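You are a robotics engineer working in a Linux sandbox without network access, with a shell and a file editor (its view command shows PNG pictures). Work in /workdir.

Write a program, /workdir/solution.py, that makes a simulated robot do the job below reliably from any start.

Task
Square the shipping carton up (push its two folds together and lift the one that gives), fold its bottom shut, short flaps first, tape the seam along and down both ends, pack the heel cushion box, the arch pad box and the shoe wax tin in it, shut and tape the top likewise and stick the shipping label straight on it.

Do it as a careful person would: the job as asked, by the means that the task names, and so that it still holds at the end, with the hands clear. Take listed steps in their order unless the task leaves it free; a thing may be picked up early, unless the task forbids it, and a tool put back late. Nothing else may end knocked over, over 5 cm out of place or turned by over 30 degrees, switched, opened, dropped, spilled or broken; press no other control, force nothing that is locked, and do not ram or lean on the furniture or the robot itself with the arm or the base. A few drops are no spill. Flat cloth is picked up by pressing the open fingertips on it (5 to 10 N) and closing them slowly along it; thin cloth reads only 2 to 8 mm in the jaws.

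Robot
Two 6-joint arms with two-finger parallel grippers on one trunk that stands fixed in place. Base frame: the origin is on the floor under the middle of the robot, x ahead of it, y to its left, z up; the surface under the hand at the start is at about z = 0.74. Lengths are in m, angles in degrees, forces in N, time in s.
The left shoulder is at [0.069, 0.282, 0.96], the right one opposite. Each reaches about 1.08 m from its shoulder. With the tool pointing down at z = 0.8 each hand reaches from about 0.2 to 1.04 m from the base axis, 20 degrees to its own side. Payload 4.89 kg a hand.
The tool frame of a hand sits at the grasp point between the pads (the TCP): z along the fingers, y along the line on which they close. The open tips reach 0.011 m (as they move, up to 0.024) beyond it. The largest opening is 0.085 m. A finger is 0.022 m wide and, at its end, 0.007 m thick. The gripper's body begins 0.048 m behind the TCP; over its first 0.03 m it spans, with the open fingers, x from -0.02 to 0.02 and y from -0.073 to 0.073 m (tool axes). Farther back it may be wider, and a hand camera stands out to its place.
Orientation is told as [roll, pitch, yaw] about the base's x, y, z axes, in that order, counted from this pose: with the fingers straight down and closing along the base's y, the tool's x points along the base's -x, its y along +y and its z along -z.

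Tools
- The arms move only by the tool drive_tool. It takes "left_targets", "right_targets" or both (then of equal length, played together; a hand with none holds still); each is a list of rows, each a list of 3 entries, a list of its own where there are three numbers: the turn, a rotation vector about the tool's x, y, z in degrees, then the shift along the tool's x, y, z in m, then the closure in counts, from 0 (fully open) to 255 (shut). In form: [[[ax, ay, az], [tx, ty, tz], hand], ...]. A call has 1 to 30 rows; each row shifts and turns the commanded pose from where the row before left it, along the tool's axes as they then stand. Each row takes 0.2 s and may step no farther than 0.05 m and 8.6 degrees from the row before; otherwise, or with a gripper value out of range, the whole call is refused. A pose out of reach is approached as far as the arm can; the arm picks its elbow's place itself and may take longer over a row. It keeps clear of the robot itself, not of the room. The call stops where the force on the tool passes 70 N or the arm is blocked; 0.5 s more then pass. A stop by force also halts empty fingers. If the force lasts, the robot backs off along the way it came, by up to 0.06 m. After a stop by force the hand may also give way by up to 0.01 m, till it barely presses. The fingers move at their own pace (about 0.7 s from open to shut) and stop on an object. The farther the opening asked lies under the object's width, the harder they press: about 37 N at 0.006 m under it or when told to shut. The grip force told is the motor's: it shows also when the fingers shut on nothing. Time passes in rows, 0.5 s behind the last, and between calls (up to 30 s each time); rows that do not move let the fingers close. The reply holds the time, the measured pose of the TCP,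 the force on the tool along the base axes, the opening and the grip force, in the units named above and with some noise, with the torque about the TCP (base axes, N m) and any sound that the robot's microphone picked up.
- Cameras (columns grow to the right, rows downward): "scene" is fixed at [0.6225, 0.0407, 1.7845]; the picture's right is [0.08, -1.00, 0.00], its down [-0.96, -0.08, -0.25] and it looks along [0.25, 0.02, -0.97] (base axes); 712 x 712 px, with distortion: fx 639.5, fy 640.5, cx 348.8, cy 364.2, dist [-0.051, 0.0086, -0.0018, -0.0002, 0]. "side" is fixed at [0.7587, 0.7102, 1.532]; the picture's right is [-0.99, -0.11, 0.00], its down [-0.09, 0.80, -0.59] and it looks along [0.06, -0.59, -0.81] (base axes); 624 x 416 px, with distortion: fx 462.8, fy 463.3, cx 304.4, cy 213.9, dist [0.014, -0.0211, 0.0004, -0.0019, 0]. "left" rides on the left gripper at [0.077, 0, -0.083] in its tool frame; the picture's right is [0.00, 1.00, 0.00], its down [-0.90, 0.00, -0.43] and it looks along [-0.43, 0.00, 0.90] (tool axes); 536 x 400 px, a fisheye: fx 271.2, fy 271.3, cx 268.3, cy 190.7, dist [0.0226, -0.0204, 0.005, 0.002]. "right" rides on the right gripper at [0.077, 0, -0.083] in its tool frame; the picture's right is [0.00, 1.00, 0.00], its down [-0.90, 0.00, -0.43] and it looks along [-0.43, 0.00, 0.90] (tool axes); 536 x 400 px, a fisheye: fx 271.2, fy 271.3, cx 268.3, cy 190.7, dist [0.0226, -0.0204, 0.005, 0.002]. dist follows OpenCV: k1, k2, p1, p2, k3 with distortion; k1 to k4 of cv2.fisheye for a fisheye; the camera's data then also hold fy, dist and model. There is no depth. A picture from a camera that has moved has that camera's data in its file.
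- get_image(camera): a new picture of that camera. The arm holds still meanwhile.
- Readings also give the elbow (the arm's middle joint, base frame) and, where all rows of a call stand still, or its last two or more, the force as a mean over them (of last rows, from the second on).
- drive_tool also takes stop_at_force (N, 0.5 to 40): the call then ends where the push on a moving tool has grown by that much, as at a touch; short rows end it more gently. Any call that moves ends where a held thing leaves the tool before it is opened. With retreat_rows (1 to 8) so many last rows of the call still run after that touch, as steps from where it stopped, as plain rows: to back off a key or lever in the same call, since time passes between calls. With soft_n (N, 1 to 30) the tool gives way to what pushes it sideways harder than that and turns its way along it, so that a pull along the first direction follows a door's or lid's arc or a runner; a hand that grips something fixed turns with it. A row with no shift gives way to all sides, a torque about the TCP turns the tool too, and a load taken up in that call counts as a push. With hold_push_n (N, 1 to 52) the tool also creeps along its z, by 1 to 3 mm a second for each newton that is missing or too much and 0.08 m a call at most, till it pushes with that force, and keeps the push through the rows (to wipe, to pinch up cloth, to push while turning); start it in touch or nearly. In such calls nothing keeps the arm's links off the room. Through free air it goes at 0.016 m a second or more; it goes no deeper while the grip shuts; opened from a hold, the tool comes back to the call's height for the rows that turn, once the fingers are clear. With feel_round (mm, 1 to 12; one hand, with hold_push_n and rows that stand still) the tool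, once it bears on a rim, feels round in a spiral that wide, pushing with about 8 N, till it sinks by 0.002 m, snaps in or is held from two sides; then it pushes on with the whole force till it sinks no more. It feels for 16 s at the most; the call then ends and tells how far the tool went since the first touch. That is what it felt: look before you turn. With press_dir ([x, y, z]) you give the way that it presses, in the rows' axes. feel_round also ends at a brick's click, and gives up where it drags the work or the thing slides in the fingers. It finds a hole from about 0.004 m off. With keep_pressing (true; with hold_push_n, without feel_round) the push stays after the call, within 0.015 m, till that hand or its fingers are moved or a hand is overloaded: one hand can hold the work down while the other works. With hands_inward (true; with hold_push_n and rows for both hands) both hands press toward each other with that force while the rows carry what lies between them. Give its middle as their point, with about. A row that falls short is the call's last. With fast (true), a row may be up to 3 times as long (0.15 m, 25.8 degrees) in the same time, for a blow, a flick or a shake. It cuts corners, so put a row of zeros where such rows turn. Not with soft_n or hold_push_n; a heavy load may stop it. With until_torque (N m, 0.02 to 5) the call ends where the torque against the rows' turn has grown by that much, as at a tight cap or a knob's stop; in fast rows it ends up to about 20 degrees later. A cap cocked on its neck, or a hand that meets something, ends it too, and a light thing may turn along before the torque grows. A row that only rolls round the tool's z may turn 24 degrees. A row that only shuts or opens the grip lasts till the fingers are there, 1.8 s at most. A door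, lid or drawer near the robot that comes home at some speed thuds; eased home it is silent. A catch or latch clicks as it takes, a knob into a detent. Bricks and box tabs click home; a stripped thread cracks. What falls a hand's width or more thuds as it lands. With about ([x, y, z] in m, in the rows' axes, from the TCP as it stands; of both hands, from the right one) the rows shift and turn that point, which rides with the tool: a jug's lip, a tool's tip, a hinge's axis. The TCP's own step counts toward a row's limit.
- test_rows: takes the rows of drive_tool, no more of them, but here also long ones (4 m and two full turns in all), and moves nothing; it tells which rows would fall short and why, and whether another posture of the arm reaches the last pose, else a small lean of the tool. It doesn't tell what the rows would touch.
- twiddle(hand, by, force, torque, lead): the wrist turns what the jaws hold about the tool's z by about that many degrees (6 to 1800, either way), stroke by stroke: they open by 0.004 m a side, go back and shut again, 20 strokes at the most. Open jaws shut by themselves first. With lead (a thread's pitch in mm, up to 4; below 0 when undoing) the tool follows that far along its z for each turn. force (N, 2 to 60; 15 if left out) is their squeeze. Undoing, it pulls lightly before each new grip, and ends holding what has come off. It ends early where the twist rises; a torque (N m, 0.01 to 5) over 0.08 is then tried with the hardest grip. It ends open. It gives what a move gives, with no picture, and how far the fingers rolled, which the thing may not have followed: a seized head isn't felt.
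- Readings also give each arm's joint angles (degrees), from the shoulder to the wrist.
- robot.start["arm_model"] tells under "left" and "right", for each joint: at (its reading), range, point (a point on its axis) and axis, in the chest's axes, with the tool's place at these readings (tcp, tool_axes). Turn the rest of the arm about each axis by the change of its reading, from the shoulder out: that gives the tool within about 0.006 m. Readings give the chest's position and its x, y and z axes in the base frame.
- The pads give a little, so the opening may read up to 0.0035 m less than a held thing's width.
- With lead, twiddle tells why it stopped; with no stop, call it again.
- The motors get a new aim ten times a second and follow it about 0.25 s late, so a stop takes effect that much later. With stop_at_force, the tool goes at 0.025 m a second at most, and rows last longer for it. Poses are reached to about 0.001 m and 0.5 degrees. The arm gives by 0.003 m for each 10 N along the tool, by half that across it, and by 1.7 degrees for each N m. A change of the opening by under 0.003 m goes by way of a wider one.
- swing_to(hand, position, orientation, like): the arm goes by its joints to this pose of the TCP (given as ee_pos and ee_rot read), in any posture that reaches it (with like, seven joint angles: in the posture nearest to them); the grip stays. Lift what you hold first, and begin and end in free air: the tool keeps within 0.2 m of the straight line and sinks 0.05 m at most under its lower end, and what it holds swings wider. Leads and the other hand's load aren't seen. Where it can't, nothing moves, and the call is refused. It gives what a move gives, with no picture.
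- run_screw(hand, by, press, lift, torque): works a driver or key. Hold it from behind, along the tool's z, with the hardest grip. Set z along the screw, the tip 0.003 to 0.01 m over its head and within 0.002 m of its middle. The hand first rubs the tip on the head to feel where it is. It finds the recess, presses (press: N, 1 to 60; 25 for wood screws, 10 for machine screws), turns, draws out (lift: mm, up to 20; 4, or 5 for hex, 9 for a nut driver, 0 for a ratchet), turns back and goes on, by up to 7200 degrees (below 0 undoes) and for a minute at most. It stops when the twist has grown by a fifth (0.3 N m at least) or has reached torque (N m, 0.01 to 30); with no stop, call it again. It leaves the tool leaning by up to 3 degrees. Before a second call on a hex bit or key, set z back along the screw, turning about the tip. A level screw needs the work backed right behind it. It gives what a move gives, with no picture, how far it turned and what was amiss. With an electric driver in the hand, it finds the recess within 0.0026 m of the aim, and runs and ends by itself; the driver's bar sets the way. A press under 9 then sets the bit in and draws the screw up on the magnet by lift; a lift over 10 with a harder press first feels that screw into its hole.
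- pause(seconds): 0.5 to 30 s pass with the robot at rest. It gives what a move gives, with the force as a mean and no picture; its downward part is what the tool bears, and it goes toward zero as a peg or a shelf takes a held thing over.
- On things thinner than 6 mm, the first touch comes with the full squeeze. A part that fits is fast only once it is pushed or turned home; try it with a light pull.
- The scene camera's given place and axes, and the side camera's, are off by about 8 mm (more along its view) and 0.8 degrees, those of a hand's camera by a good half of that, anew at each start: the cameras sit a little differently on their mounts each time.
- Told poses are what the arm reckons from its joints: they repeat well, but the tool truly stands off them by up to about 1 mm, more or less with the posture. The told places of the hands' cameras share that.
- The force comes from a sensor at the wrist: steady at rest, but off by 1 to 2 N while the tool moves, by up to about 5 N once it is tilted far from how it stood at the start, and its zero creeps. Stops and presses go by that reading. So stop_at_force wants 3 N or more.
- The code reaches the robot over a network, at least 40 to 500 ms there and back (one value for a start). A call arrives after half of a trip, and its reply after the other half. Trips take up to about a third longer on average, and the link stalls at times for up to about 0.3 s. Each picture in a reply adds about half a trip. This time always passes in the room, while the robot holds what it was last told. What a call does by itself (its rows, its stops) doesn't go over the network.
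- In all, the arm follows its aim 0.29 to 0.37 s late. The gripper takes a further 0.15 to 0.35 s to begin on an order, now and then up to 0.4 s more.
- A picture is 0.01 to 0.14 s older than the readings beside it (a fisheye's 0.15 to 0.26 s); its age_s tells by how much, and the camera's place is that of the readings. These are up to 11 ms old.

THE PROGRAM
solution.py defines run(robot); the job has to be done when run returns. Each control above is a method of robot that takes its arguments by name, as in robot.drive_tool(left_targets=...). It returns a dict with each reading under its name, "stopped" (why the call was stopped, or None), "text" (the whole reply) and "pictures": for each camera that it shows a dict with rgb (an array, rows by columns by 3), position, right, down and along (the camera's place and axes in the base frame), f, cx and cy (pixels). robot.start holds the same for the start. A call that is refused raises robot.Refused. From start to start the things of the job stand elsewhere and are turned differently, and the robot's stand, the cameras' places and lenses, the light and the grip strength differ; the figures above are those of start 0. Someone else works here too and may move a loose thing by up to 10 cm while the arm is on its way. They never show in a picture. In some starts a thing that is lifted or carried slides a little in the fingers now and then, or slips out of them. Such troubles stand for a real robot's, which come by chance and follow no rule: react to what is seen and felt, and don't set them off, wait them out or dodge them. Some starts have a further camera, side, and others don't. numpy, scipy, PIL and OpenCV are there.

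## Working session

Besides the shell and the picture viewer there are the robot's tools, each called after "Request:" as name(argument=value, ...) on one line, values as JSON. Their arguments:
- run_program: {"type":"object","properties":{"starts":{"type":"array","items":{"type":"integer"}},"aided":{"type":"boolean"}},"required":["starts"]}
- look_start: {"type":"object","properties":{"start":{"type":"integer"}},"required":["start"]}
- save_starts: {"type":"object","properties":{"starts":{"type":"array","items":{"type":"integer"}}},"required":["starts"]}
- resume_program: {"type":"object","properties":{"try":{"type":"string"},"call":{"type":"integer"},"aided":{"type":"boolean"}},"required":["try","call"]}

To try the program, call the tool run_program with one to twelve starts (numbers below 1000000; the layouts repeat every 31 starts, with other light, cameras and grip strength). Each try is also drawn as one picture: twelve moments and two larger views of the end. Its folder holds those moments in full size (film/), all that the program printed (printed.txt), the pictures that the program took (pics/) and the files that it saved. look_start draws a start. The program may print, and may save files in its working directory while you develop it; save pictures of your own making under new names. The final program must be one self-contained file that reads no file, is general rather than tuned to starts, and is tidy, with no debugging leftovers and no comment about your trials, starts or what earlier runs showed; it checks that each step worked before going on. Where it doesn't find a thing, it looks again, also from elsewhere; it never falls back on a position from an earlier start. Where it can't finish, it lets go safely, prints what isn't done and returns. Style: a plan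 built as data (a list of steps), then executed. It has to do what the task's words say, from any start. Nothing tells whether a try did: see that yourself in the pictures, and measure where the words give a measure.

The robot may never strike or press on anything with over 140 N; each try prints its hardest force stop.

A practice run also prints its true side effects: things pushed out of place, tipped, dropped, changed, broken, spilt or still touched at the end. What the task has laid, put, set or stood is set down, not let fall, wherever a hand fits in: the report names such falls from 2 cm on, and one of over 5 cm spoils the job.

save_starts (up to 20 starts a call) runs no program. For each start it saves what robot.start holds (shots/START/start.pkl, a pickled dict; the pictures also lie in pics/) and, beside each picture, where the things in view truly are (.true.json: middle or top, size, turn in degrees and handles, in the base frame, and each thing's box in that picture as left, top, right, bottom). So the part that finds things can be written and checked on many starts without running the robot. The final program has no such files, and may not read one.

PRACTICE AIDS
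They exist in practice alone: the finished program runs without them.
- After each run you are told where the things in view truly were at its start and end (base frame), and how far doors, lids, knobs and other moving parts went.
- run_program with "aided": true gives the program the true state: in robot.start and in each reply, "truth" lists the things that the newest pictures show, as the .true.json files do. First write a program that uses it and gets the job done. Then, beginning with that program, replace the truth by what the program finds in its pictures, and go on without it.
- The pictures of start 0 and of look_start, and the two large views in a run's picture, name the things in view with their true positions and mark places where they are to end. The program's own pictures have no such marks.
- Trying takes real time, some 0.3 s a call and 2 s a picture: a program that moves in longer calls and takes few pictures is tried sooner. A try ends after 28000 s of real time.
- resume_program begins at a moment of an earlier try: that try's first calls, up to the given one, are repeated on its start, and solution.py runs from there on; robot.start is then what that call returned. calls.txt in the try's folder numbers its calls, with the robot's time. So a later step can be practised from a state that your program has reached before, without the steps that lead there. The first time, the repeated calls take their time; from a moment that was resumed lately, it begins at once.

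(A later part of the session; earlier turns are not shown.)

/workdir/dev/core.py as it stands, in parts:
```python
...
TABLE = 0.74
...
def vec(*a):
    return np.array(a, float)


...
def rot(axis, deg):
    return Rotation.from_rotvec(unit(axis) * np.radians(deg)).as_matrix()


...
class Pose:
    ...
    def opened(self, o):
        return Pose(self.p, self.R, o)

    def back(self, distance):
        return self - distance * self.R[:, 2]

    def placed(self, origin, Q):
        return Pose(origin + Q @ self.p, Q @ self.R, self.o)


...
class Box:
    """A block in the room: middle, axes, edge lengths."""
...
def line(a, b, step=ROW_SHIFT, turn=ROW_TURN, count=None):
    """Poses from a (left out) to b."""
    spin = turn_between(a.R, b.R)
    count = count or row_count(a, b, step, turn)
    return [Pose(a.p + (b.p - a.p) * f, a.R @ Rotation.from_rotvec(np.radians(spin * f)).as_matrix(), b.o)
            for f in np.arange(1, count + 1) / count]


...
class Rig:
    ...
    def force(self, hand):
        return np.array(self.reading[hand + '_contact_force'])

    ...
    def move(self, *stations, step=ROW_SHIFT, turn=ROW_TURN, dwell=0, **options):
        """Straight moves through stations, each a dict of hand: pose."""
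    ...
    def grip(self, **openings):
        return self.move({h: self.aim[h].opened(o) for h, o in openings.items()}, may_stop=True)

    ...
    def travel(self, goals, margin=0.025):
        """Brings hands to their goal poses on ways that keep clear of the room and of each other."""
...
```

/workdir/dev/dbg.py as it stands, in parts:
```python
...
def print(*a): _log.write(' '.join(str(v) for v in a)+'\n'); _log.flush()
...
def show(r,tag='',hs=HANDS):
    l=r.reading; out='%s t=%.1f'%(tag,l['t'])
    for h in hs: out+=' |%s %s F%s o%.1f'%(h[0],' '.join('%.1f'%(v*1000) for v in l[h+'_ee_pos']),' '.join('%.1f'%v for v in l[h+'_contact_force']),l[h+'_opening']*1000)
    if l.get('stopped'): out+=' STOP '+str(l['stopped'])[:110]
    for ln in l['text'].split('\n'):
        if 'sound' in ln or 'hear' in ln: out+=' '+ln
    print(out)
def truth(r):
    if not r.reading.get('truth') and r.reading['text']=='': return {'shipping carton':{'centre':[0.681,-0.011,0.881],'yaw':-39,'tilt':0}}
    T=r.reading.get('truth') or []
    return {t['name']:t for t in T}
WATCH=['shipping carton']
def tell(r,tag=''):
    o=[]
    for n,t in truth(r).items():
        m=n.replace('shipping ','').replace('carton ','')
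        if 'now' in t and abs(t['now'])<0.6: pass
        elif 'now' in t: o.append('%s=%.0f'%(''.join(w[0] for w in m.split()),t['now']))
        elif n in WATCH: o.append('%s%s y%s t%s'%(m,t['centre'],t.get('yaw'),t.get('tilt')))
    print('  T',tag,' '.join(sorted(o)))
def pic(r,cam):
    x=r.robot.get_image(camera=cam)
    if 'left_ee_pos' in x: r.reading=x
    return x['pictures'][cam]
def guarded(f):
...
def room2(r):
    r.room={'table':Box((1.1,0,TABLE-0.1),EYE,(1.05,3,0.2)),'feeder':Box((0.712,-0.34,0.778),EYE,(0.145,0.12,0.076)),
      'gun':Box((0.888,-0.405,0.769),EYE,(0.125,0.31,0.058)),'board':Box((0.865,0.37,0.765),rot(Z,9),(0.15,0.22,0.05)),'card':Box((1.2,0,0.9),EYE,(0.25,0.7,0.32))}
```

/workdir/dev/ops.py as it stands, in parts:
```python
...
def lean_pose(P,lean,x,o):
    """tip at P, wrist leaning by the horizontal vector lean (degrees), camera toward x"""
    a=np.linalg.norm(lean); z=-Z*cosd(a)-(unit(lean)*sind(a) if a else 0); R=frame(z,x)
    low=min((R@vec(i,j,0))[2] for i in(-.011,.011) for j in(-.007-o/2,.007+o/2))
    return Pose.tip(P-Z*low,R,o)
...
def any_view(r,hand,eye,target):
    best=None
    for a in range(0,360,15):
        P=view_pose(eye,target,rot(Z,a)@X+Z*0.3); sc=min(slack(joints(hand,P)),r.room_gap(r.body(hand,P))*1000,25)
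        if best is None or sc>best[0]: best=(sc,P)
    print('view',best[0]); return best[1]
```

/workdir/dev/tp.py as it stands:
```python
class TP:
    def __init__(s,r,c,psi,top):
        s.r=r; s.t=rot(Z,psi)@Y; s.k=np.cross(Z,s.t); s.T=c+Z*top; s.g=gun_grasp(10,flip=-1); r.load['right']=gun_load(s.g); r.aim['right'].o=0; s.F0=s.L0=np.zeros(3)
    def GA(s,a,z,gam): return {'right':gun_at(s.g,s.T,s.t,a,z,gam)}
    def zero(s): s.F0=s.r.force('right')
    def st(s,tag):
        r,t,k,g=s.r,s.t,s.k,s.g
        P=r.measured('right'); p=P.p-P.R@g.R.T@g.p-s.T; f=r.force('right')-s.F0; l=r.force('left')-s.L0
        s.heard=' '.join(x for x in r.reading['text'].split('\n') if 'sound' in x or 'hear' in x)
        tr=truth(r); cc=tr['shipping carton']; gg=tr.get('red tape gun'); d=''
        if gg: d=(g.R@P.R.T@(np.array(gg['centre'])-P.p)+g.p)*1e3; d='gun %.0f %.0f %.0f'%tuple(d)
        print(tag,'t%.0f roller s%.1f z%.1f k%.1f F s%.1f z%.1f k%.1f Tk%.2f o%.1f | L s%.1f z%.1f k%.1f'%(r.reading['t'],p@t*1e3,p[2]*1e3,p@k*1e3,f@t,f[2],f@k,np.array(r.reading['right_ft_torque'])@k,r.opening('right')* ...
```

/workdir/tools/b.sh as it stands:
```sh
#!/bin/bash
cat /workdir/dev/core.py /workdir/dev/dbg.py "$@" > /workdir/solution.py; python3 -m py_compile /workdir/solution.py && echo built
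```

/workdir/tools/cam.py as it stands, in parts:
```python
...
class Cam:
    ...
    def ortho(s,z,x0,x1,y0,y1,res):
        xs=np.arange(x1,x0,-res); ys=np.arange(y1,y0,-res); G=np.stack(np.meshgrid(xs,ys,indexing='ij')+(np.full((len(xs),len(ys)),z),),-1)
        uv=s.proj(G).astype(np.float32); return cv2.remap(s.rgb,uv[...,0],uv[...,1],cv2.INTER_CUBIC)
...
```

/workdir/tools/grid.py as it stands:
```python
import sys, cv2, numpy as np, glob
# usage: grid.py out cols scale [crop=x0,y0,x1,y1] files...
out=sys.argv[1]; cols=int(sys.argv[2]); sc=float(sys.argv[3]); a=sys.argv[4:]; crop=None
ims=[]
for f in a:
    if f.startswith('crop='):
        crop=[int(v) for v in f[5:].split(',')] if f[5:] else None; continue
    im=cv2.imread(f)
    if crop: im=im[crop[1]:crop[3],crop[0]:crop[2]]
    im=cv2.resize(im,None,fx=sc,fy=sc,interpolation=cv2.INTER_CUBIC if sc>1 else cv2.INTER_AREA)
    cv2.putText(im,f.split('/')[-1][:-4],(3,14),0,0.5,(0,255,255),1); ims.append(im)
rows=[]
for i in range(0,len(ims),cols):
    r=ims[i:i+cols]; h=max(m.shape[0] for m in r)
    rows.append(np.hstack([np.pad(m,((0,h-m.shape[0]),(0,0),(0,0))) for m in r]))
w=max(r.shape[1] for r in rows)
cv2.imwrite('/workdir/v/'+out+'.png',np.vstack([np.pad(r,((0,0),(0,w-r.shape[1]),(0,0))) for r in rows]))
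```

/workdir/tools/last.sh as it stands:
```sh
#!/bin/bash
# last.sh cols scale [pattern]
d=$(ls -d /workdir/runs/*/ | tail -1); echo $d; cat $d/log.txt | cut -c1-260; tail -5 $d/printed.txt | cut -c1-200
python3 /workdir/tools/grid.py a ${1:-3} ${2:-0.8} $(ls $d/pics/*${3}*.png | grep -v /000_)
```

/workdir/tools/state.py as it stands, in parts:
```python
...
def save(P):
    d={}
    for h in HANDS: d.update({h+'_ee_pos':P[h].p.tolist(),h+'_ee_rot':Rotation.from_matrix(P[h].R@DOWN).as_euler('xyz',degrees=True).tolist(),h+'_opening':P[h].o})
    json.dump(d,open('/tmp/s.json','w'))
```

Request:
resume_program(try="021_start2", call=125, aided=true)

```text
start 2: the program ran to its end; ended at 309 s after 20 calls; force stops 0; side effects: order carton back bottom is still touched; order gun is still touched; picture: runs/023_start2/film.png
truly, at the start (base frame, m): shipping carton middle [0.788, 0.07, 0.742], turned -90.0 degrees; heel cushion box middle [0.853, 0.449, 0.767], turned -171.0 degrees; shipping carton inside top [0.743, 0.07, 0.833], turned -90.0 degrees; arch pad box middle [0.865, 0.37, 0.764], turned -171.0 degrees; shoe wax tin middle [0.877, 0.292, 0.761], turned -171.0 degrees; shipping label middle [0.709, -0.34, 0.815], turned -90.0 degrees; shipping carton back bottom flap middle [0.692, -0.11, 0.752], turned to 0.0 degrees (shut 90.0, open 0.0); shipping carton right bottom flap middle [0.696, -0.13, 0.745], turned to -0.0 degrees (shut 90.0, open 0.0); shipping carton back wall middle [0.788, -0.11, 0.752], turned to 178.0 degrees (shut 90.0, open 0.0); shipping carton right wall middle [0.788, -0.13, 0.745], turned to 2.0 degrees (shut 90.0, open 0.0); label feeder middle [0.723, -0.34, 0.777], turned -90.0 degrees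; shipping carton back top flap middle [0.884, -0.11, 0.752], turned to 0.0 degrees (shut 90.0, open 0.0); shipping carton right top flap middle [0.88, -0.13, 0.745], turned to -0.0 degrees (shut 90.0, open 0.0); shipping carton front bottom flap middle [0.692, 0.07, 0.742], turned to 0.0 degrees (shut 90.0, open 0.0); shipping carton left bottom flap middle [0.696, 0.09, 0.749], turned to 0.0 degrees (shut 90.0, open 0.0); shipping carton left wall middle [0.788, 0.09, 0.749], turned to 2.0 degrees (shut 90.0, open 0.0)
truly, at the end (base frame, m): shipping carton middle [0.683, -0.009, 0.881], turned -39.0 degrees; heel cushion box middle [0.853, 0.449, 0.767], turned -171.0 degrees; shipping carton inside top [0.741, 0.062, 0.926], turned -39.0 degrees; arch pad box middle [0.865, 0.37, 0.764], turned -171.0 degrees; shoe wax tin middle [0.877, 0.292, 0.761], turned -171.0 degrees; shipping label middle [0.709, -0.34, 0.815], turned -90.0 degrees; shipping carton back bottom flap middle [0.772, 0.097, 0.932], turned to 90.3 degrees (shut 90.0, open 0.0); red tape gun middle [0.592, 0.184, 1.028], turned -40.0 degrees; shipping carton back wall middle [0.801, 0.132, 0.881], turned to 90.6 degrees (shut 90.0, open 0.0); shipping carton left bottom flap middle [0.69, 0.103, 0.928], turned to 90.0 degrees (shut 90.0, open 0.0); shipping carton right bottom flap middle [0.793, 0.02, 0.928], turned to 90.0 degrees (shut 90.0, open 0.0); shipping carton front bottom flap middle [0.712, 0.026, 0.932], turned to 90.2 degrees (shut 90.0, open 0.0); shipping carton left wall middle [0.655, 0.133, 0.881], turned to 89.4 degrees (shut 90.0, open 0.0); shipping carton right wall middle [0.828, -0.009, 0.881], turned to 89.4 degrees (shut 90.0, open 0.0); shipping carton left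 top flap middle [0.655, 0.133, 0.789], turned to -0.0 degrees (shut 90.0, open 0.0); shipping carton right top flap middle [0.828, -0.01, 0.789], turned to -0.0 degrees (shut 90.0, open 0.0)
truly, parts that move: shipping carton back bottom flap turns from 90 (shut) to 0 (open) degrees: 0 at the start, 0 to 90.3 on the way, 90.3 at the end; shipping carton right bottom flap turns from 90 (shut) to 0 (open) degrees: -0 at the start, -0 to 90 on the way, 90 at the end; shipping carton back wall turns from 90 (shut) to 0 (open) degrees: 178 at the start, 90.5 to 178 on the way, 90.6 at the end; shipping carton right wall turns from 90 (shut) to 0 (open) degrees: 2 at the start, 2 to 89.5 on the way, 89.4 at the end; shipping carton back top flap turns from 90 (shut) to 0 (open) degrees: 0 at the start, 0 to 0 on the way, 0 at the end; shipping carton right top flap turns from 90 (shut) to 0 (open) degrees: -0 at the start, -0 to -0 on the way, -0 at the end; shipping carton front bottom flap turns from 90 (shut) to 0 (open) degrees: 0 at the start, 0 to 90.3 on the way, 90.2 at the end; shipping carton left bottom flap turns from 90 (shut) to 0 (open) degrees: 0 at the start, 0 to 90 on the way, 90 at the end
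```

```bash
cd /workdir; tools/last.sh 3 0.8 scene
```

```text
/workdir/runs/023_start2/
h2 t281 roller s80.6 z7.2 k0.4 F s-0.5 z5.2 k-1.0 Tk0.63 o21.9 | L s5.4 z25.3 k1.1   | gun -142 53 -3 [0.682, -0.009, 0.881] -39.0 90 [90, 90]
top t284 roller s97.5 z6.6 k0.4 F s0.3 z2.1 k-0.2 Tk0.15 o21.9 | L s4.9 z25.5 k1.4  heard: rip | gun -142 52 -2 [0.682, -0.009, 0.881] -39.0 90 [90, 90]
top t287 roller s112.2 z5.1 k-0.1 F s0.8 z1.0 k0.1 Tk0.00 o21.9 | L s5.4 z25.3 k1.3   | gun -142 52 -3 [0.683, -0.009, 0.881] -39.0 90 [90, 90]
corner t288 roller s121.4 z-1.9 k-0.6 F s0.0 z-1.0 k0.3 Tk-0.24 o21.9 | L s5.1 z25.2 k1.3   | gun -142 52 -3 [0.683, -0.009, 0.881] -39.0 90 [90, 90]
corner t290 roller s125.8 z-8.5 k-0.4 F s0.2 z-0.4 k-0.4 Tk-0.27 o21.9 | L s5.1 z25.3 k1.0   | gun -142 52 -3 [0.683, -0.009, 0.881] -39.0 90 [90, 90]
down t291 roller s125.9 z-15.9 k-0.5 F s-0.1 z-0.8 k-0.8 Tk-0.22 o21.9 | L s5.1 z25.5 k0.8   | gun -142 52 -3 [0.683, -0.009, 0.881] -39.0 90 [90, 90]
down t292 roller s126.0 z-23.5 k-1.0 F s0.3 z-0.1 k-0.8 Tk-0.25 o21.9 | L s4.9 z25.0 k1.0   | gun -142 52 -2 [0.683, -0.009, 0.881] -39.0 90 [90, 90]
down t294 roller s126.2 z-38.8 k-0.3 F s0.4 z-0.4 k0.1 Tk-0.24 o21.9 | L s4.9 z24.9 k0.6   | gun -142 52 -3 [0.683, -0.009, 0.881] -39.0 90 [90, 90]
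down t295 roller s126.4 z-53.9 k-0.3 F s0.4 z-0.9 k-0.5 Tk-0.23 o21.9 | L s5.0 z24.9 k0.8   | gun -142 52 -3 [0.683, -0.009, 0.881] -39.0 90 [90, 90]
cut10 t297 roller s127.2 z-52.7 k-0.2 F s0.5 z0.4 k-0.6 Tk-0.27 o21.9 | L s4.7 z24.9 k0.3   | gun -142 52 -2 [0.683, -0.009, 0.881] -39.0 90 [90, 90]
cut20 t299 roller s126.7 z-52.4 k-0.2 F s0.3 z-0.4 k-0.4 Tk-0.25 o21.9 | L s4.8 z25.0 k0.4   | gun -142 52 -2 [0.683, -0.009, 0.881] -39.0 90 [90, 90]
cut28 t300 roller s127.5 z-53.2 k-0.0 F s1.3 z-1.5 k-0.2 Tk-0.19 o21.9 | L s4.8 z25.2 k0.4   | gun -142 53 -3 [0.683, -0.009, 0.881] -39.0 90 [90, 90]
cut35 t302 roller s127.0 z-53.5 k-1.1 F s1.4 z-0.9 k-0.6 Tk-0.21 o21.9 | L s4.6 z24.8 k0.4   | gun -142 53 -3 [0.683, -0.009, 0.881] -39.0 90 [90, 90]
cut42 t303 roller s127.5 z-53.1 k0.0 F s1.1 z-0.4 k-0.5 Tk-0.21 o21.9 | L s4.4 z24.5 k0.4   | gun -142 52 -3 [0.683, -0.009, 0.881] -39.0 90 [90, 90]
cut48 t305 roller s127.6 z-52.6 k-0.6 F s-0.2 z-0.8 k0.1 Tk-0.19 o21.9 | L s4.8 z24.7 k0.7   | gun -142 52 -3 [0.683, -0.009, 0.881] -39.0 90 [90, 90]
cut54 t306 roller s129.9 z-53.3 k-0.1 F s2.7 z-0.3 k-1.1 Tk-0.44 o21.9 | L s3.9 z25.0 k0.6  heard: snap | gun -142 52 -3 [0.683, -0.009, 0.881] -39.0 90 [90, 90]
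away t308 roller s153.2 z-52.8 k-0.6 F s0.2 z-0.9 k0.1 Tk-0.17 o21.9 | L s4.2 z25.2 k0.8   | gun -142 51 -3 [0.683, -0.009, 0.881] -39.0 90 [90, 90]
```

```bash
cd /workdir && python3 tools/grid.py a 3 3 crop=170,330,370,530 runs/023_start2/pics/*scene.png
```

```text
(no output)
```

View /workdir/v/a.png

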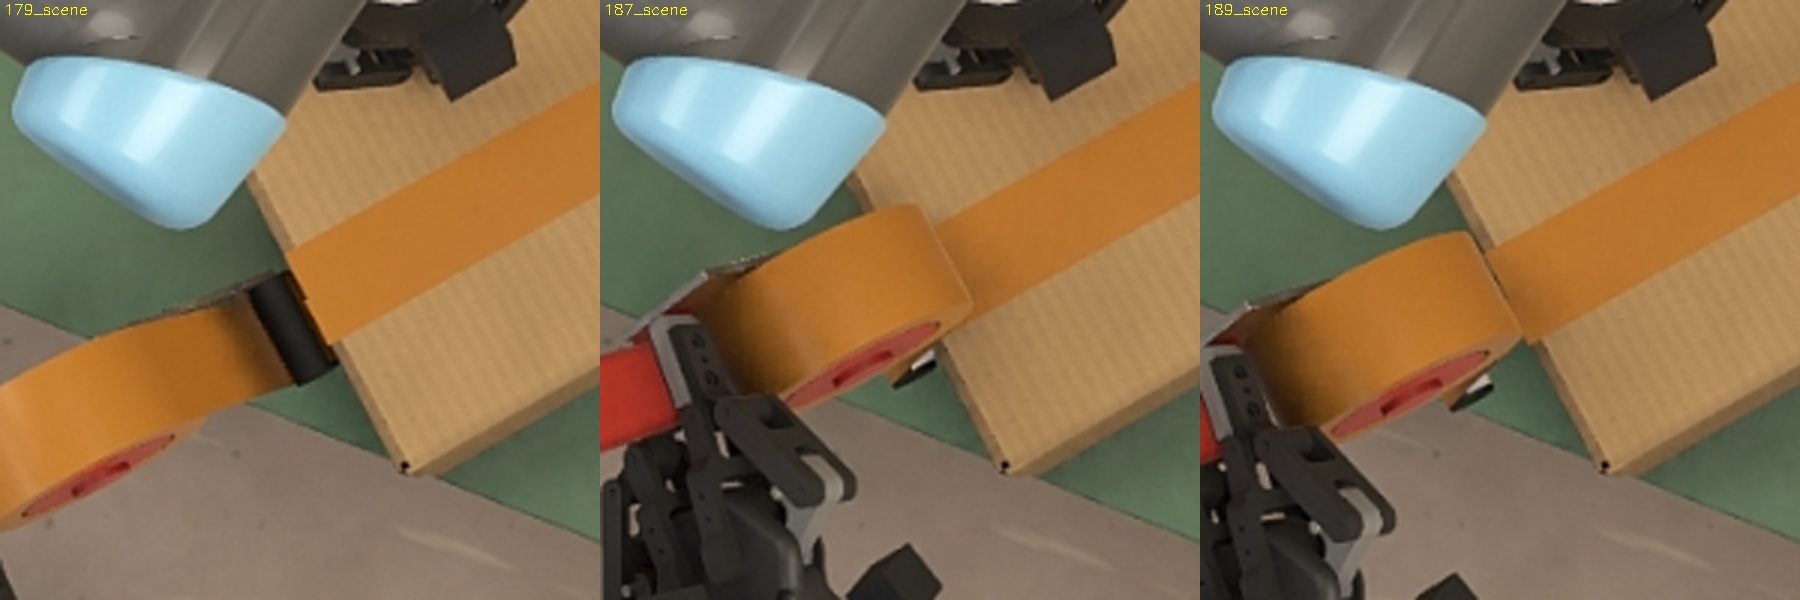

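```bash
cd /workdir && cat > dev/e10.py <<'E'
@guarded
def run(r):
    room2(r); del r.room['gun']
    p=TP(r,vec(0.739,0.0602,TABLE),51,0.195); GA,st,t,k,T=p.GA,p.st,p.t,p.k,p.T; r.aim['left'].o=0.0
    p.F0=vec(0,0,-6.3)+t*1.5
    H=lambda z: lean_pose(T-k*0.065+t*0.0+Z*z,-k*8,-k,0.0)
    r.aim={'left':H(-0.006),**GA(0.08,0.005,34)}
    r.move(GA(0.095,0.006,8),step=0.012,turn=5,dwell=1); st('top')
    r.move(GA(0.108,0.005,2),step=0.006,dwell=1); st('top')
    r.move(GA(0.117,0.000,0),step=0.005,dwell=1); st('corner')
    r.move(GA(0.121,-0.007,0),step=0.005,dwell=1); st('corner')
    s=0.122
    for i in range(4):
        r.move(GA(s,-0.014,0),step=0.005,dwell=2); st('feel'); f=(r.force('right')-p.F0)@t
        if f>4: break
        s-=min(0.002,(5.5-f)*0.0004)
    for z in(-0.022,-0.035,-0.05):
        r.move(GA(s,z,0),step=0.008,dwell=1); st('down')
        if np.linalg.norm(r.force('right')-p.F0)>14: break
    for gam in(25,42,48,52,56,60):
        r.move(GA(s+0.002,-0.05,gam),turn=5,dwell=1); st('cut%d'%gam)
        if 'snap' in p.heard or np.linalg.norm(r.force('right')-p.F0)>14: break
    r.move(GA(0.15,-0.05,gam),{'left':H(0.04)},step=0.012,dwell=1); st('away')
    r.room['carton']=Box(T-Z*0.098,rot(Z,51),(0.19,0.23,0.196))
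    G=p.g.placed(vec(0.9395,-0.2625,0.769),np.column_stack([Y,-X,Z]))
    r.travel({'right':G+Z*0.06}); r.travel({'left':any_view(r,'left',T+t*0.3+Z*0.08,T+t*0.11-Z*0.03)}); pic(r,'left'); show(r); print(r.reading['right_ft_torque'])
    for z in(0.006,0.003,0.001,-0.001):
        r.move({'right':G+Z*z},step=0.02,dwell=2); show(r,z); print(r.reading['right_ft_torque'])
    r.load['right']=None; r.grip(right=0.06); r.move({'right':G.opened(0.06).back(0.08)}); pic(r,'right'); WATCH.append('red tape gun'); tell(r)
E
tools/b.sh dev/ops.py dev/tp.py dev/e10.py; python3 tools/dry.py /tmp/s.json | grep '!!\|view\|FAIL'
```

```text
built
view 25
   !! call 22 run line 496 {'r-table': 0.004}
   !! call 23 run line 496 {'r-table': 0.001}
   !! call 24 run line 496 {'r-table': -0.001}
   !! call 25 run line 496 {'r-table': -0.003}
   !! call 26 run line 497 {'r-table': 0.0108}
```

Request:
resume_program(try="021_start2", call=125, aided=true)

```text
start 2: the program ran to its end; ended at 325 s after 24 calls; force stops 0; side effects: none; picture: runs/024_start2/film.png
truly, at the start (base frame, m): shipping carton middle [0.788, 0.07, 0.742], turned -90.0 degrees; heel cushion box middle [0.853, 0.449, 0.767], turned -171.0 degrees; shipping carton inside top [0.743, 0.07, 0.833], turned -90.0 degrees; arch pad box middle [0.865, 0.37, 0.764], turned -171.0 degrees; shoe wax tin middle [0.877, 0.292, 0.761], turned -171.0 degrees; shipping label middle [0.709, -0.34, 0.815], turned -90.0 degrees; shipping carton back bottom flap middle [0.692, -0.11, 0.752], turned to 0.0 degrees (shut 90.0, open 0.0); shipping carton right bottom flap middle [0.696, -0.13, 0.745], turned to -0.0 degrees (shut 90.0, open 0.0); shipping carton back wall middle [0.788, -0.11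, 0.752], turned to 178.0 degrees (shut 90.0, open 0.0); shipping carton right wall middle [0.788, -0.13, 0.745], turned to 2.0 degrees (shut 90.0, open 0.0); label feeder middle [0.723, -0.34, 0.777], turned -90.0 degrees; shipping carton back top flap middle [0.884, -0.11, 0.752], turned to 0.0 degrees (shut 90.0, open 0.0); shipping carton right top flap middle [0.88, -0.13, 0.745], turned to -0.0 degrees (shut 90.0, open 0.0); shipping carton front bottom flap middle [0.692, 0.07, 0.742], turned to 0.0 degrees (shut 90.0, open 0.0); shipping carton left bottom flap middle [0.696, 0.09, 0.749], turned to 0.0 degrees (shut 90.0, open 0.0); shipping carton left wall middle [0.788, 0.09, 0.749], turned to 2.0 degrees (shut 90.0, open 0.0)
truly, at the end (base frame, m): shipping carton middle [0.683, -0.012, 0.881], turned -39.0 degrees; heel cushion box middle [0.853, 0.449, 0.767], turned -171.0 degrees; shipping carton inside top [0.74, 0.06, 0.926], turned -39.0 degrees; arch pad box middle [0.865, 0.37, 0.764], turned -171.0 degrees; shoe wax tin middle [0.877, 0.292, 0.761], turned -171.0 degrees; shipping label middle [0.709, -0.34, 0.815], turned -90.0 degrees; red tape gun middle [0.889, -0.405, 0.769], turned 90.0 degrees; shipping carton left wall middle [0.654, 0.13, 0.881], turned to 89.4 degrees (shut 90.0, open 0.0); shipping carton left bottom flap middle [0.689, 0.101, 0.928], turned to 90.0 degrees (shut 90.0, open 0.0); shipping carton front bottom flap middle [0.711, 0.024, 0.932], turned to 90.2 degrees (shut 90.0, open 0.0); shipping carton back bottom flap middle [0.771, 0.095, 0.932], turned to 90.2 degrees (shut 90.0, open 0.0); shipping carton left top flap middle [0.654, 0.13, 0.789], turned to -0.0 degrees (shut 90.0, open 0.0); label feeder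 middle [0.723, -0.34, 0.777], turned -90.0 degrees; upturned shoe middle [1.128, -0.53, 0.82], turned -90.0 degrees; shipping carton back wall middle [0.799, 0.13, 0.881], turned to 90.6 degrees (shut 90.0, open 0.0); shipping carton right bottom flap middle [0.793, 0.018, 0.928], turned to 90.0 degrees (shut 90.0, open 0.0)
truly, parts that move: shipping carton back bottom flap turns from 90 (shut) to 0 (open) degrees: 0 at the start, 0 to 90.3 on the way, 90.2 at the end; shipping carton right bottom flap turns from 90 (shut) to 0 (open) degrees: -0 at the start, -0 to 90 on the way, 90 at the end; shipping carton back wall turns from 90 (shut) to 0 (open) degrees: 178 at the start, 90.6 to 178 on the way, 90.6 at the end; shipping carton right wall turns from 90 (shut) to 0 (open) degrees: 2 at the start, 2 to 89.4 on the way, 89.4 at the end; shipping carton back top flap turns from 90 (shut) to 0 (open) degrees: 0 at the start, 0 to 1.6 on the way, 1.4 at the end; shipping carton right top flap turns from 90 (shut) to 0 (open) degrees: -0 at the start, -0 to -0 on the way, -0 at the end; shipping carton front bottom flap turns from 90 (shut) to 0 (open) degrees: 0 at the start, 0 to 90.3 on the way, 90.2 at the end; shipping carton left bottom flap turns from 90 (shut) to 0 (open) degrees: 0 at the start, 0 to 90 on the way, 90 at the end
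```

```bash
cd /workdir; tools/last.sh 3 1
```

```text
/workdir/runs/024_start2/
top t282 roller s93.8 z6.6 k1.1 F s-0.3 z3.4 k0.2 Tk0.32 o21.9 | L s2.3 z17.3 k1.0  heard: rip | gun -142 52 -3 [0.681, -0.01, 0.881] -39.0 90 [90, 90]
top t284 roller s106.7 z6.5 k1.5 F s-1.4 z4.0 k-0.2 Tk0.45 o21.9 | L s2.4 z17.4 k1.4   | gun -142 53 -3 [0.681, -0.01, 0.881] -39.0 90 [90, 90]
corner t286 roller s117.1 z0.4 k1.7 F s3.4 z3.2 k-0.4 Tk0.42 o21.9 | L s1.7 z16.9 k1.1   | gun -142 53 -3 [0.681, -0.01, 0.881] -39.0 90 [90, 90]
corner t288 roller s121.0 z-2.8 k1.1 F s5.7 z5.5 k-1.6 Tk0.76 o21.9 | L s1.4 z16.8 k1.0   | gun -142 53 -2 [0.681, -0.01, 0.881] -39.0 90 [90, 90]
feel t289 roller s123.2 z-18.4 k0.3 F s5.0 z0.4 k-0.4 Tk-0.29 o21.9 | L s0.3 z16.7 k1.1  heard: rip | gun -142 52 -3 [0.683, -0.011, 0.881] -39.0 90 [90, 90]
down t291 roller s123.0 z-26.1 k1.0 F s5.6 z0.3 k-0.5 Tk-0.29 o21.9 | L s-0.1 z16.6 k0.9  heard: rip | gun -142 52 -2 [0.683, -0.011, 0.881] -39.0 90 [90, 90]
down t292 roller s123.0 z-40.3 k0.9 F s4.5 z0.9 k-0.6 Tk-0.30 o21.9 | L s0.5 z16.5 k0.8   | gun -142 52 -2 [0.683, -0.011, 0.881] -39.0 90 [90, 90]
down t294 roller s122.9 z-54.7 k0.7 F s5.3 z1.4 k0.4 Tk-0.31 o21.9 | L s0.0 z16.6 k0.8  heard: rip | gun -142 52 -2 [0.683, -0.011, 0.881] -39.0 90 [90, 90]
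cut25 t296 roller s122.7 z-53.4 k-0.2 F s0.3 z-0.2 k-0.7 Tk-0.24 o21.9 | L s-0.7 z16.5 k1.1   | gun -142 53 -2 [0.683, -0.012, 0.881] -39.0 90 [90, 90]
cut42 t298 roller s124.2 z-52.4 k0.7 F s1.5 z-0.4 k0.4 Tk-0.40 o21.9 | L s0.1 z16.4 k0.6   | gun -142 52 -3 [0.683, -0.012, 0.881] -39.0 90 [90, 90]
cut48 t299 roller s124.2 z-52.7 k0.7 F s1.5 z-0.2 k-0.8 Tk-0.41 o21.9 | L s-0.1 z16.8 k0.6   | gun -142 52 -2 [0.683, -0.012, 0.881] -39.0 90 [90, 90]
cut52 t300 roller s125.8 z-52.3 k0.5 F s4.8 z0.0 k0.8 Tk-0.58 o21.9 | L s-0.2 z16.2 k0.5  heard: snap | gun -142 52 -3 [0.683, -0.012, 0.881] -39.0 90 [90, 90]
away t303 roller s149.2 z-52.5 k0.1 F s0.1 z0.5 k-0.7 Tk-0.17 o21.9 | L s-0.1 z0.3 k0.6   | gun -142 52 -3 [0.683, -0.012, 0.881] -39.0 90 [90, 90]
view 25
 t=315.2 |l 581.0 170.0 984.3 F0.6 -2.2 2.5 o84.8 |r 906.4 -448.3 831.1 F-0.3 -1.0 -3.9 o21.9
[-0.13, -0.1, -0.01]
0.006 t=317.3 |l 581.4 170.0 984.1 F0.4 -2.3 2.7 o84.8 |r 907.3 -448.6 777.1 F-0.2 0.6 -4.3 o21.9
[-0.36, -0.13, 0.02]
0.003 t=318.8 |l 581.4 170.0 984.1 F0.5 -2.0 2.3 o84.8 |r 907.3 -448.6 775.0 F-0.6 0.7 -3.5 o21.9
[-0.29, -0.16, -0.01]
0.001 t=320.2 |l 581.4 170.0 984.1 F0.6 -2.4 2.1 o84.8 |r 906.6 -449.0 773.1 F0.3 -0.4 -2.6 o21.9
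[0.14, -0.09, 0.01]
-0.001 t=321.7 |l 581.3 170.0 984.2 F0.6 -2.2 2.3 o84.8 |r 906.8 -449.3 772.5 F-0.3 -1.2 0.0 o21.9
[0.34, -0.02, 0.0]
  T  bbf=90 bw=91 carton[0.683, -0.012, 0.881] y-39.0 t90 fbf=90 lbf=90 lw=89 rbf=90 red tape gun[0.889, -0.405, 0.769] y90.0 t0
```

View /workdir/v/a.png

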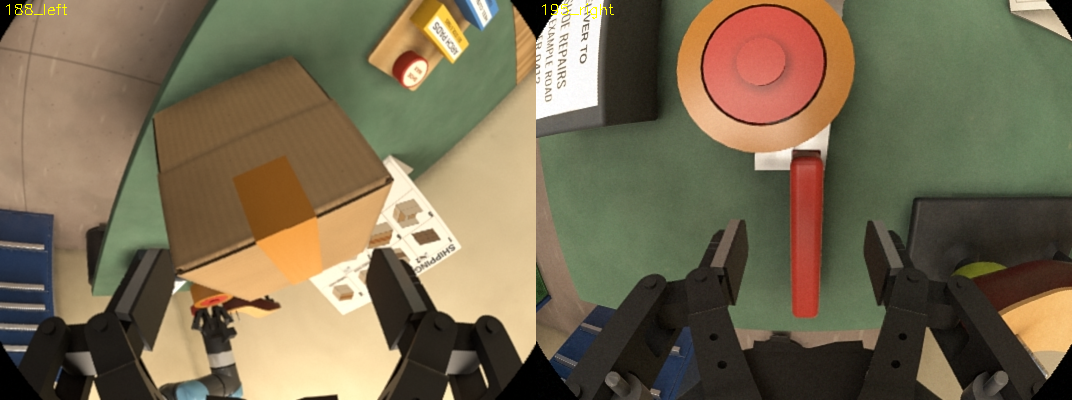

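View /workdir/v/card.png

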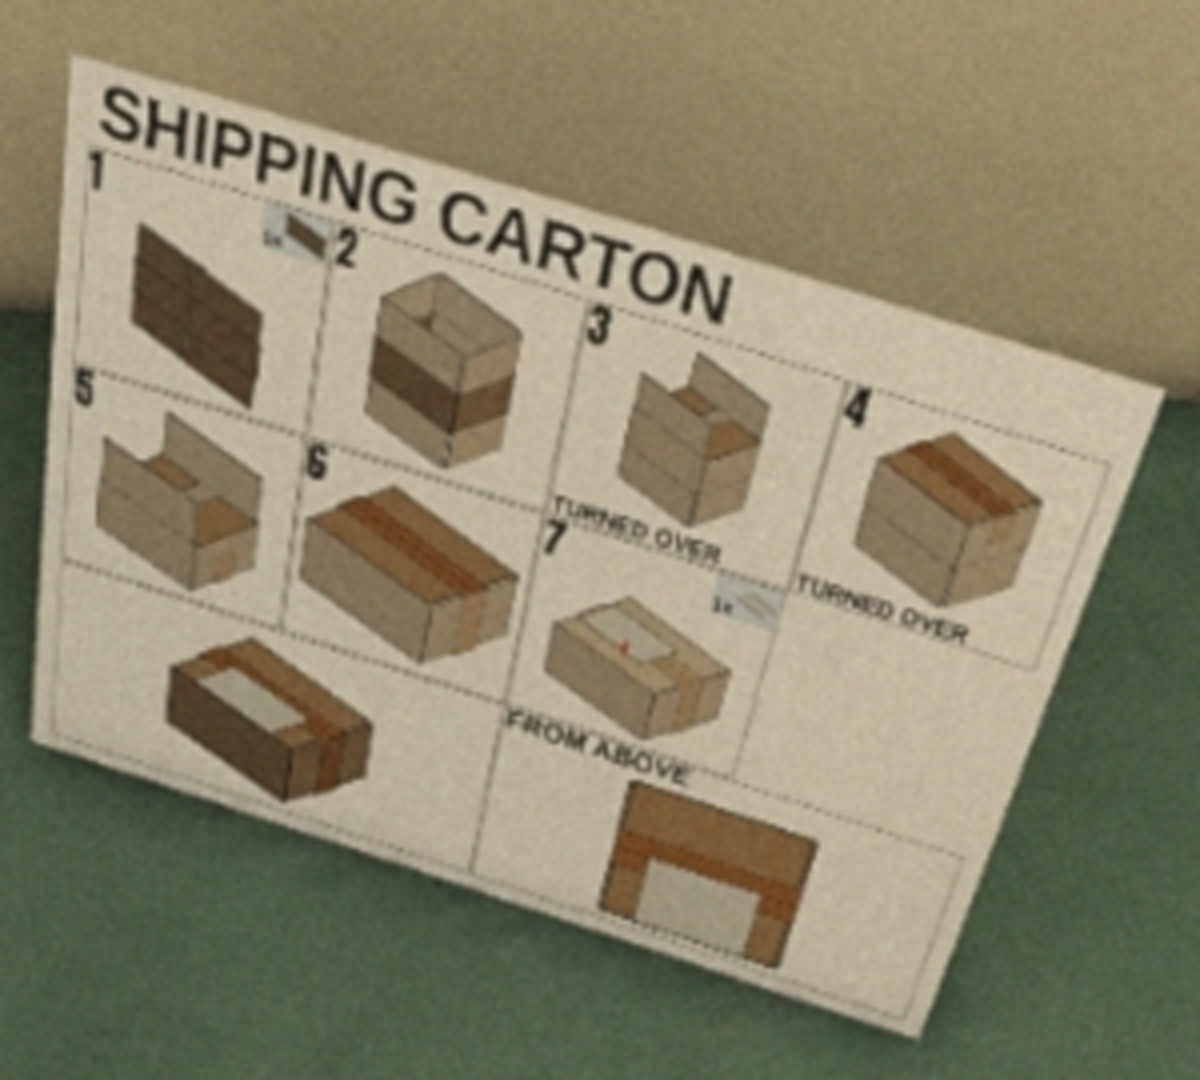

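```bash
cd /workdir && python3 - <<'E'
import json,glob,pickle
for t in json.load(open(glob.glob('shots/2/pics/*scene*.true.json')[0])):
    if isinstance(t,dict) and ('label' in t['name'] or 'inside' in t['name'] or 'place' in str(t)): print(t)
T=pickle.load(open('tools/truth.pkl','rb'))
print(sorted({n for s in T.values() for n in s}))
E
tail -3 runs/024_start2/calls.txt
```

```text
['arch pad box', 'heel cushion box', 'label feeder', 'order board', 'red tape gun', 'shipping carton', 'shipping carton back bottom flap', 'shipping carton back top flap', 'shipping carton back wall', 'shipping carton front bottom flap', 'shipping carton front top flap', 'shipping carton inside', 'shipping carton left bottom flap', 'shipping carton left top flap', 'shipping carton left wall', 'shipping carton right bottom flap', 'shipping carton right top flap', 'shipping carton right wall', 'shipping label', 'shoe wax tin']
147 323.6 s drive_tool
148 324.9 s drive_tool
149 325.1 s get_image
```

```bash
cd /workdir && cat > tools/lay.py <<'E'
import pickle,numpy as np,cv2,sys
sys.path.insert(0,'tools')
from cam import *
T=pickle.load(open('tools/truth.pkl','rb'))
ims=[]
for s in range(int(sys.argv[1]),int(sys.argv[2])):
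    st=pickle.load(open(f'shots/{s}/start.pkl','rb')); c=Cam(st['pictures']['scene'])
    a=c.ortho(0.74,0.5,1.25,-0.72,0.72,0.003).copy()
    P=lambda x,y:(int((0.72-y)/0.003),int((1.25-x)/0.003))
    for x in np.arange(0.6,1.21,0.1):
        for y in np.arange(-0.6,0.61,0.1): cv2.circle(a,P(x,y),1,(255,255,0),-1)
    cv2.drawMarker(a,P(0.8,0),(255,0,255),cv2.MARKER_CROSS,10)
    cv2.putText(a,str(s),(5,25),0,0.9,(255,255,0),2); ims.append(a[:250,:480])
while len(ims)%4: ims.append(ims[0]*0)
cv2.imwrite('v/a.png',np.vstack([np.hstack(ims[i:i+4]) for i in range(0,len(ims),4)])[...,::-1])
E
python3 tools/lay.py 0 16; cp v/a.png v/b.png; python3 tools/lay.py 16 31
```

```text
(no output)
```

View /workdir/v/b.png

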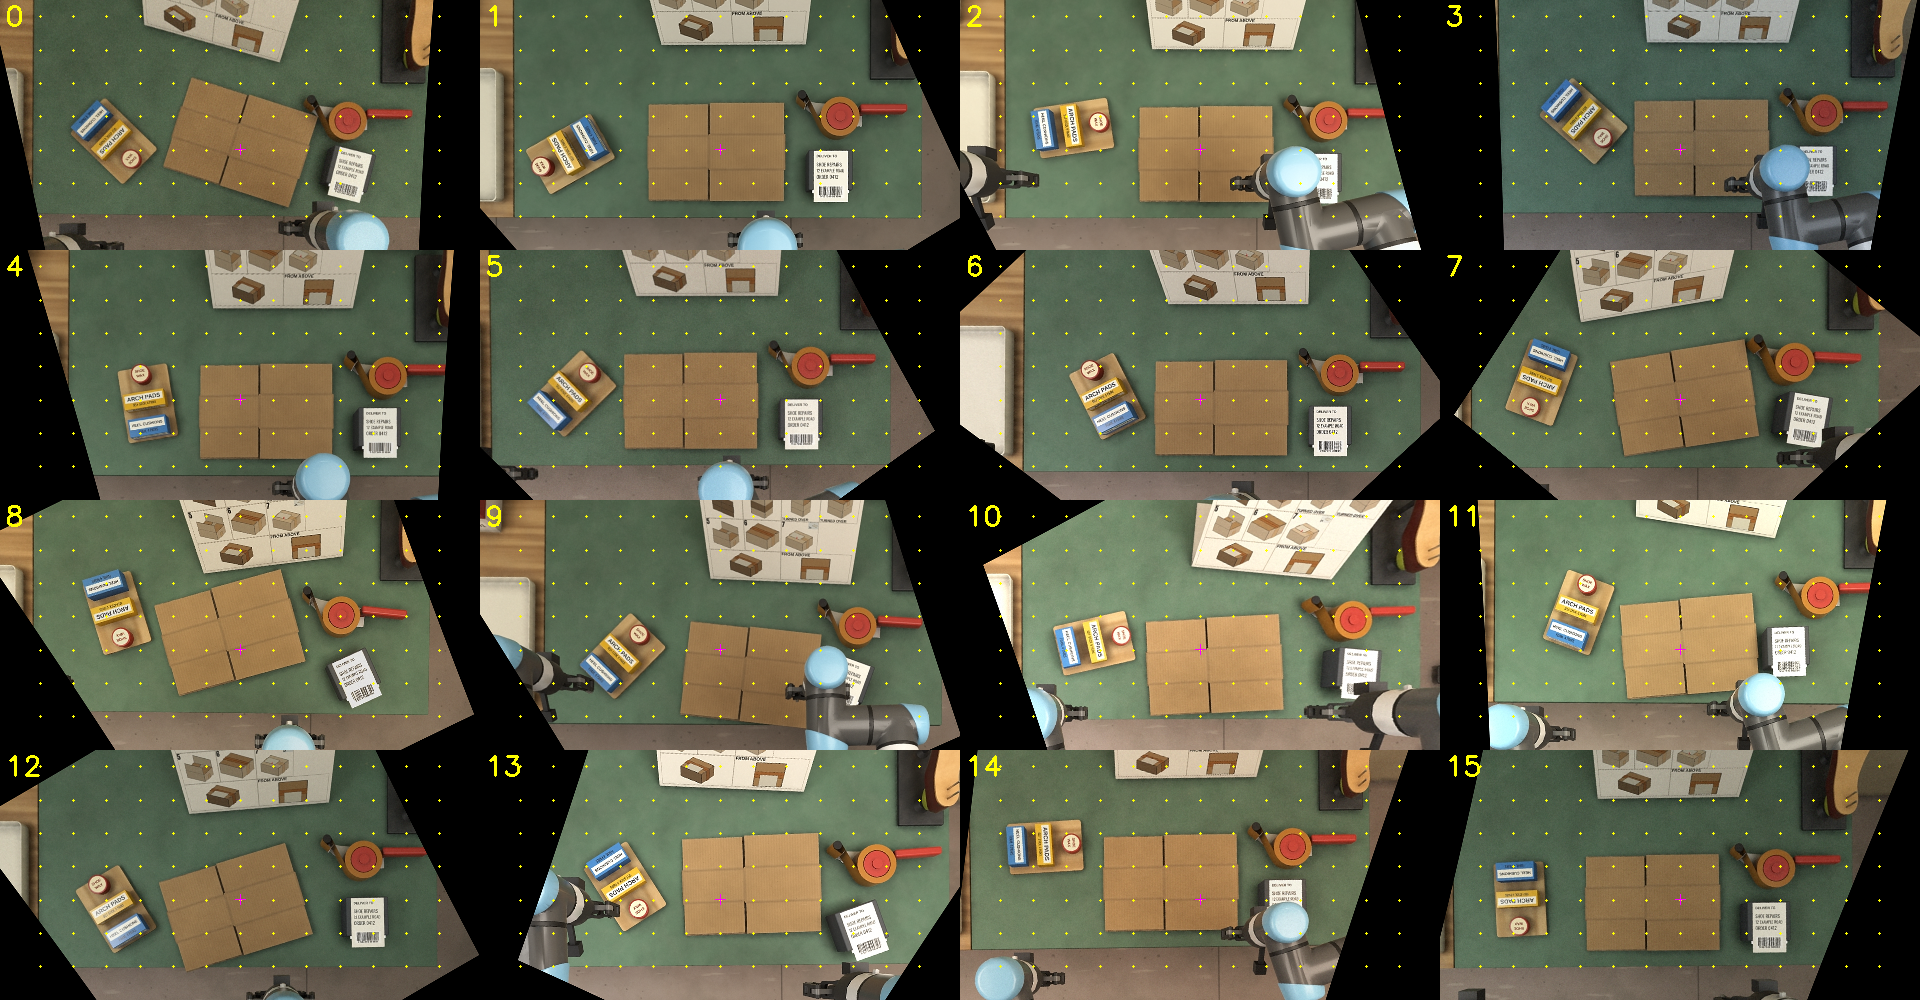

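View /workdir/v/a.png

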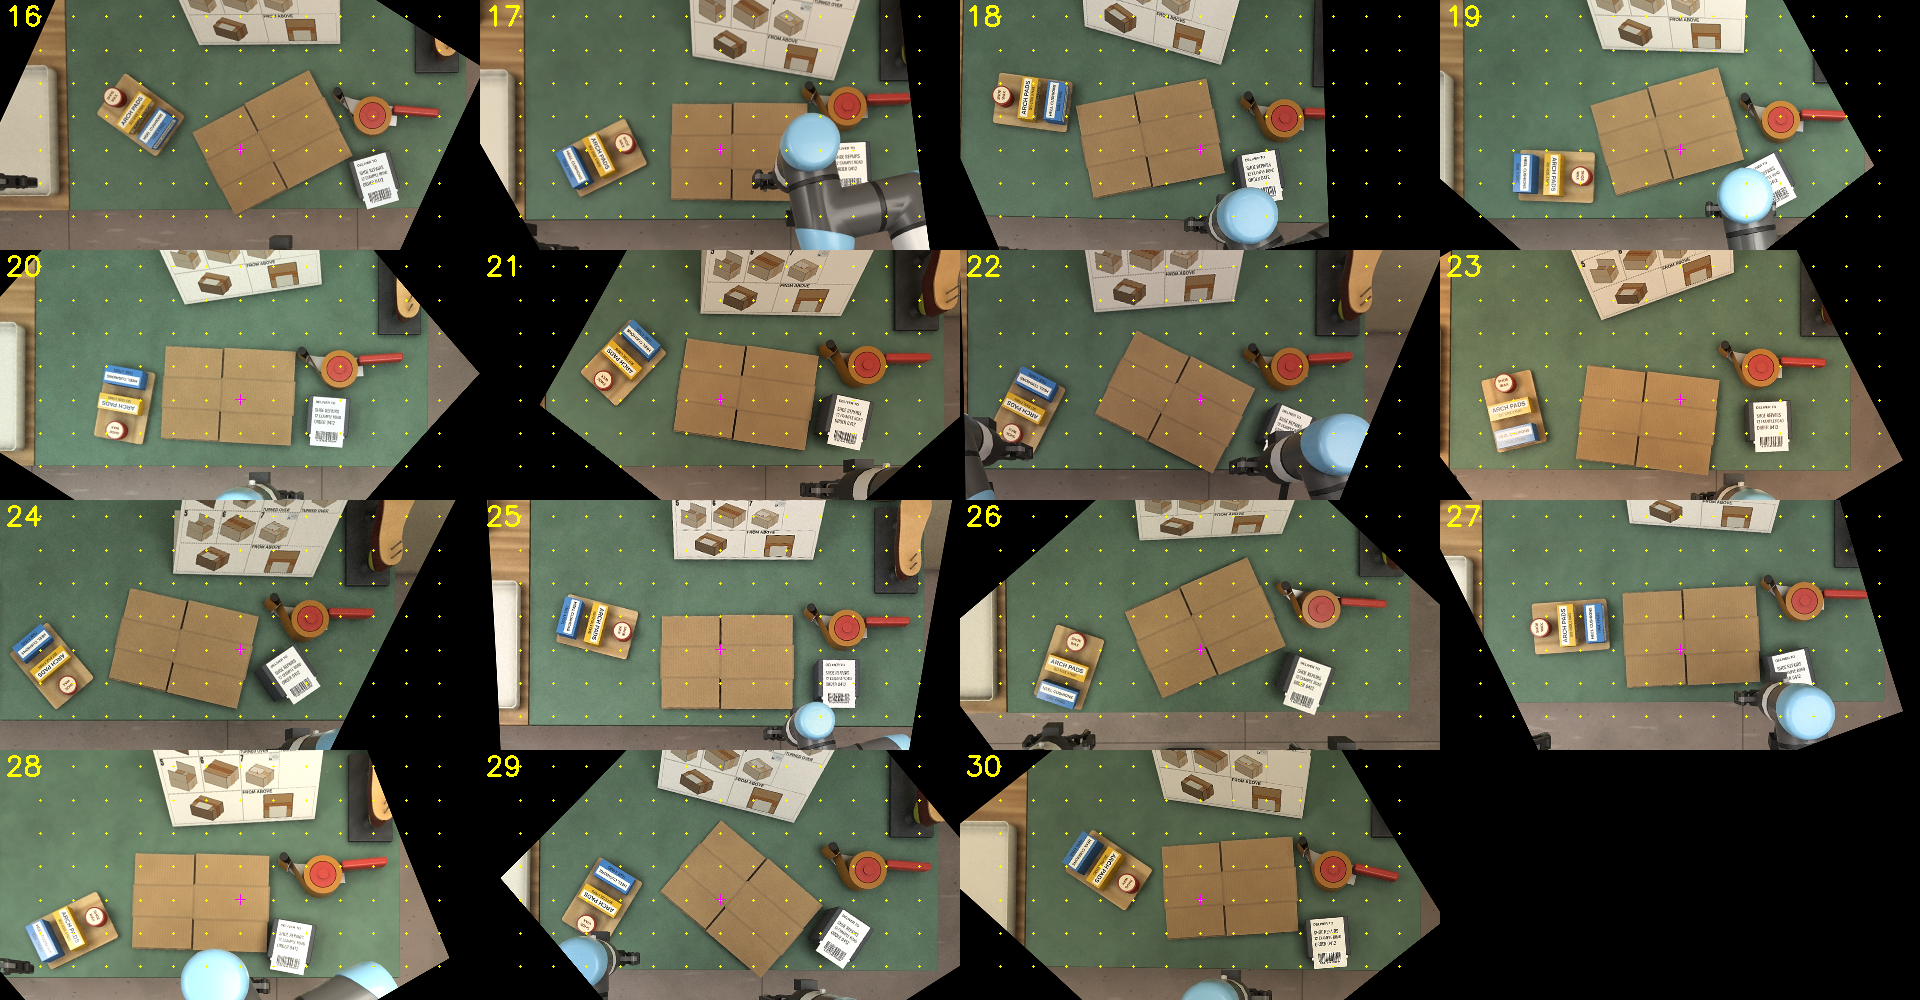

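```bash
cd /workdir && python3 - <<'E'
import sys; sys.path.insert(0,'tools')
from cam import *
from PIL import Image,ImageDraw
import pickle
T=pickle.load(open('tools/truth.pkl','rb')); print(T[2]['shipping label'],T[2]['label feeder'])
c=Cam('runs/022_start2/pics/010_right.png'); print(c.p)
W=Image.new('RGB',(1700,900))
a=Image.fromarray(c.ortho(0.815,0.62,0.80,-0.42,-0.26,0.0002)); d=ImageDraw.Draw(a)
for i in range(0,900,50): d.line((i,0,i,8),'yellow'); d.line((0,i,8,i),'yellow')
W.paste(a,(0,0))
b=Image.open('runs/022_start2/pics/016_right.png').crop((130,0,350,250)).resize((792,900),Image.LANCZOS); W.paste(b,(850,0))
W.save('v/b.png')
E
```

```text
{'name': 'shipping label', 'centre': [0.709, -0.34, 0.815], 'size': [0.092, 0.138, 0.0], 'yaw': -90.0, 'tilt': 0, 'foot_top_z': [0.815, 0.816], 'box': [-43, 161, -28, 203]} {'name': 'label feeder', 'centre': [0.723, -0.34, 0.777], 'size': [0.12, 0.118, 0.075], 'yaw': -90.0, 'tilt': 0, 'foot_top_z': [0.74, 0.815], 'box': [-43, 145, -4, 205]}
[ 0.6789 -0.3399  0.9855]
```

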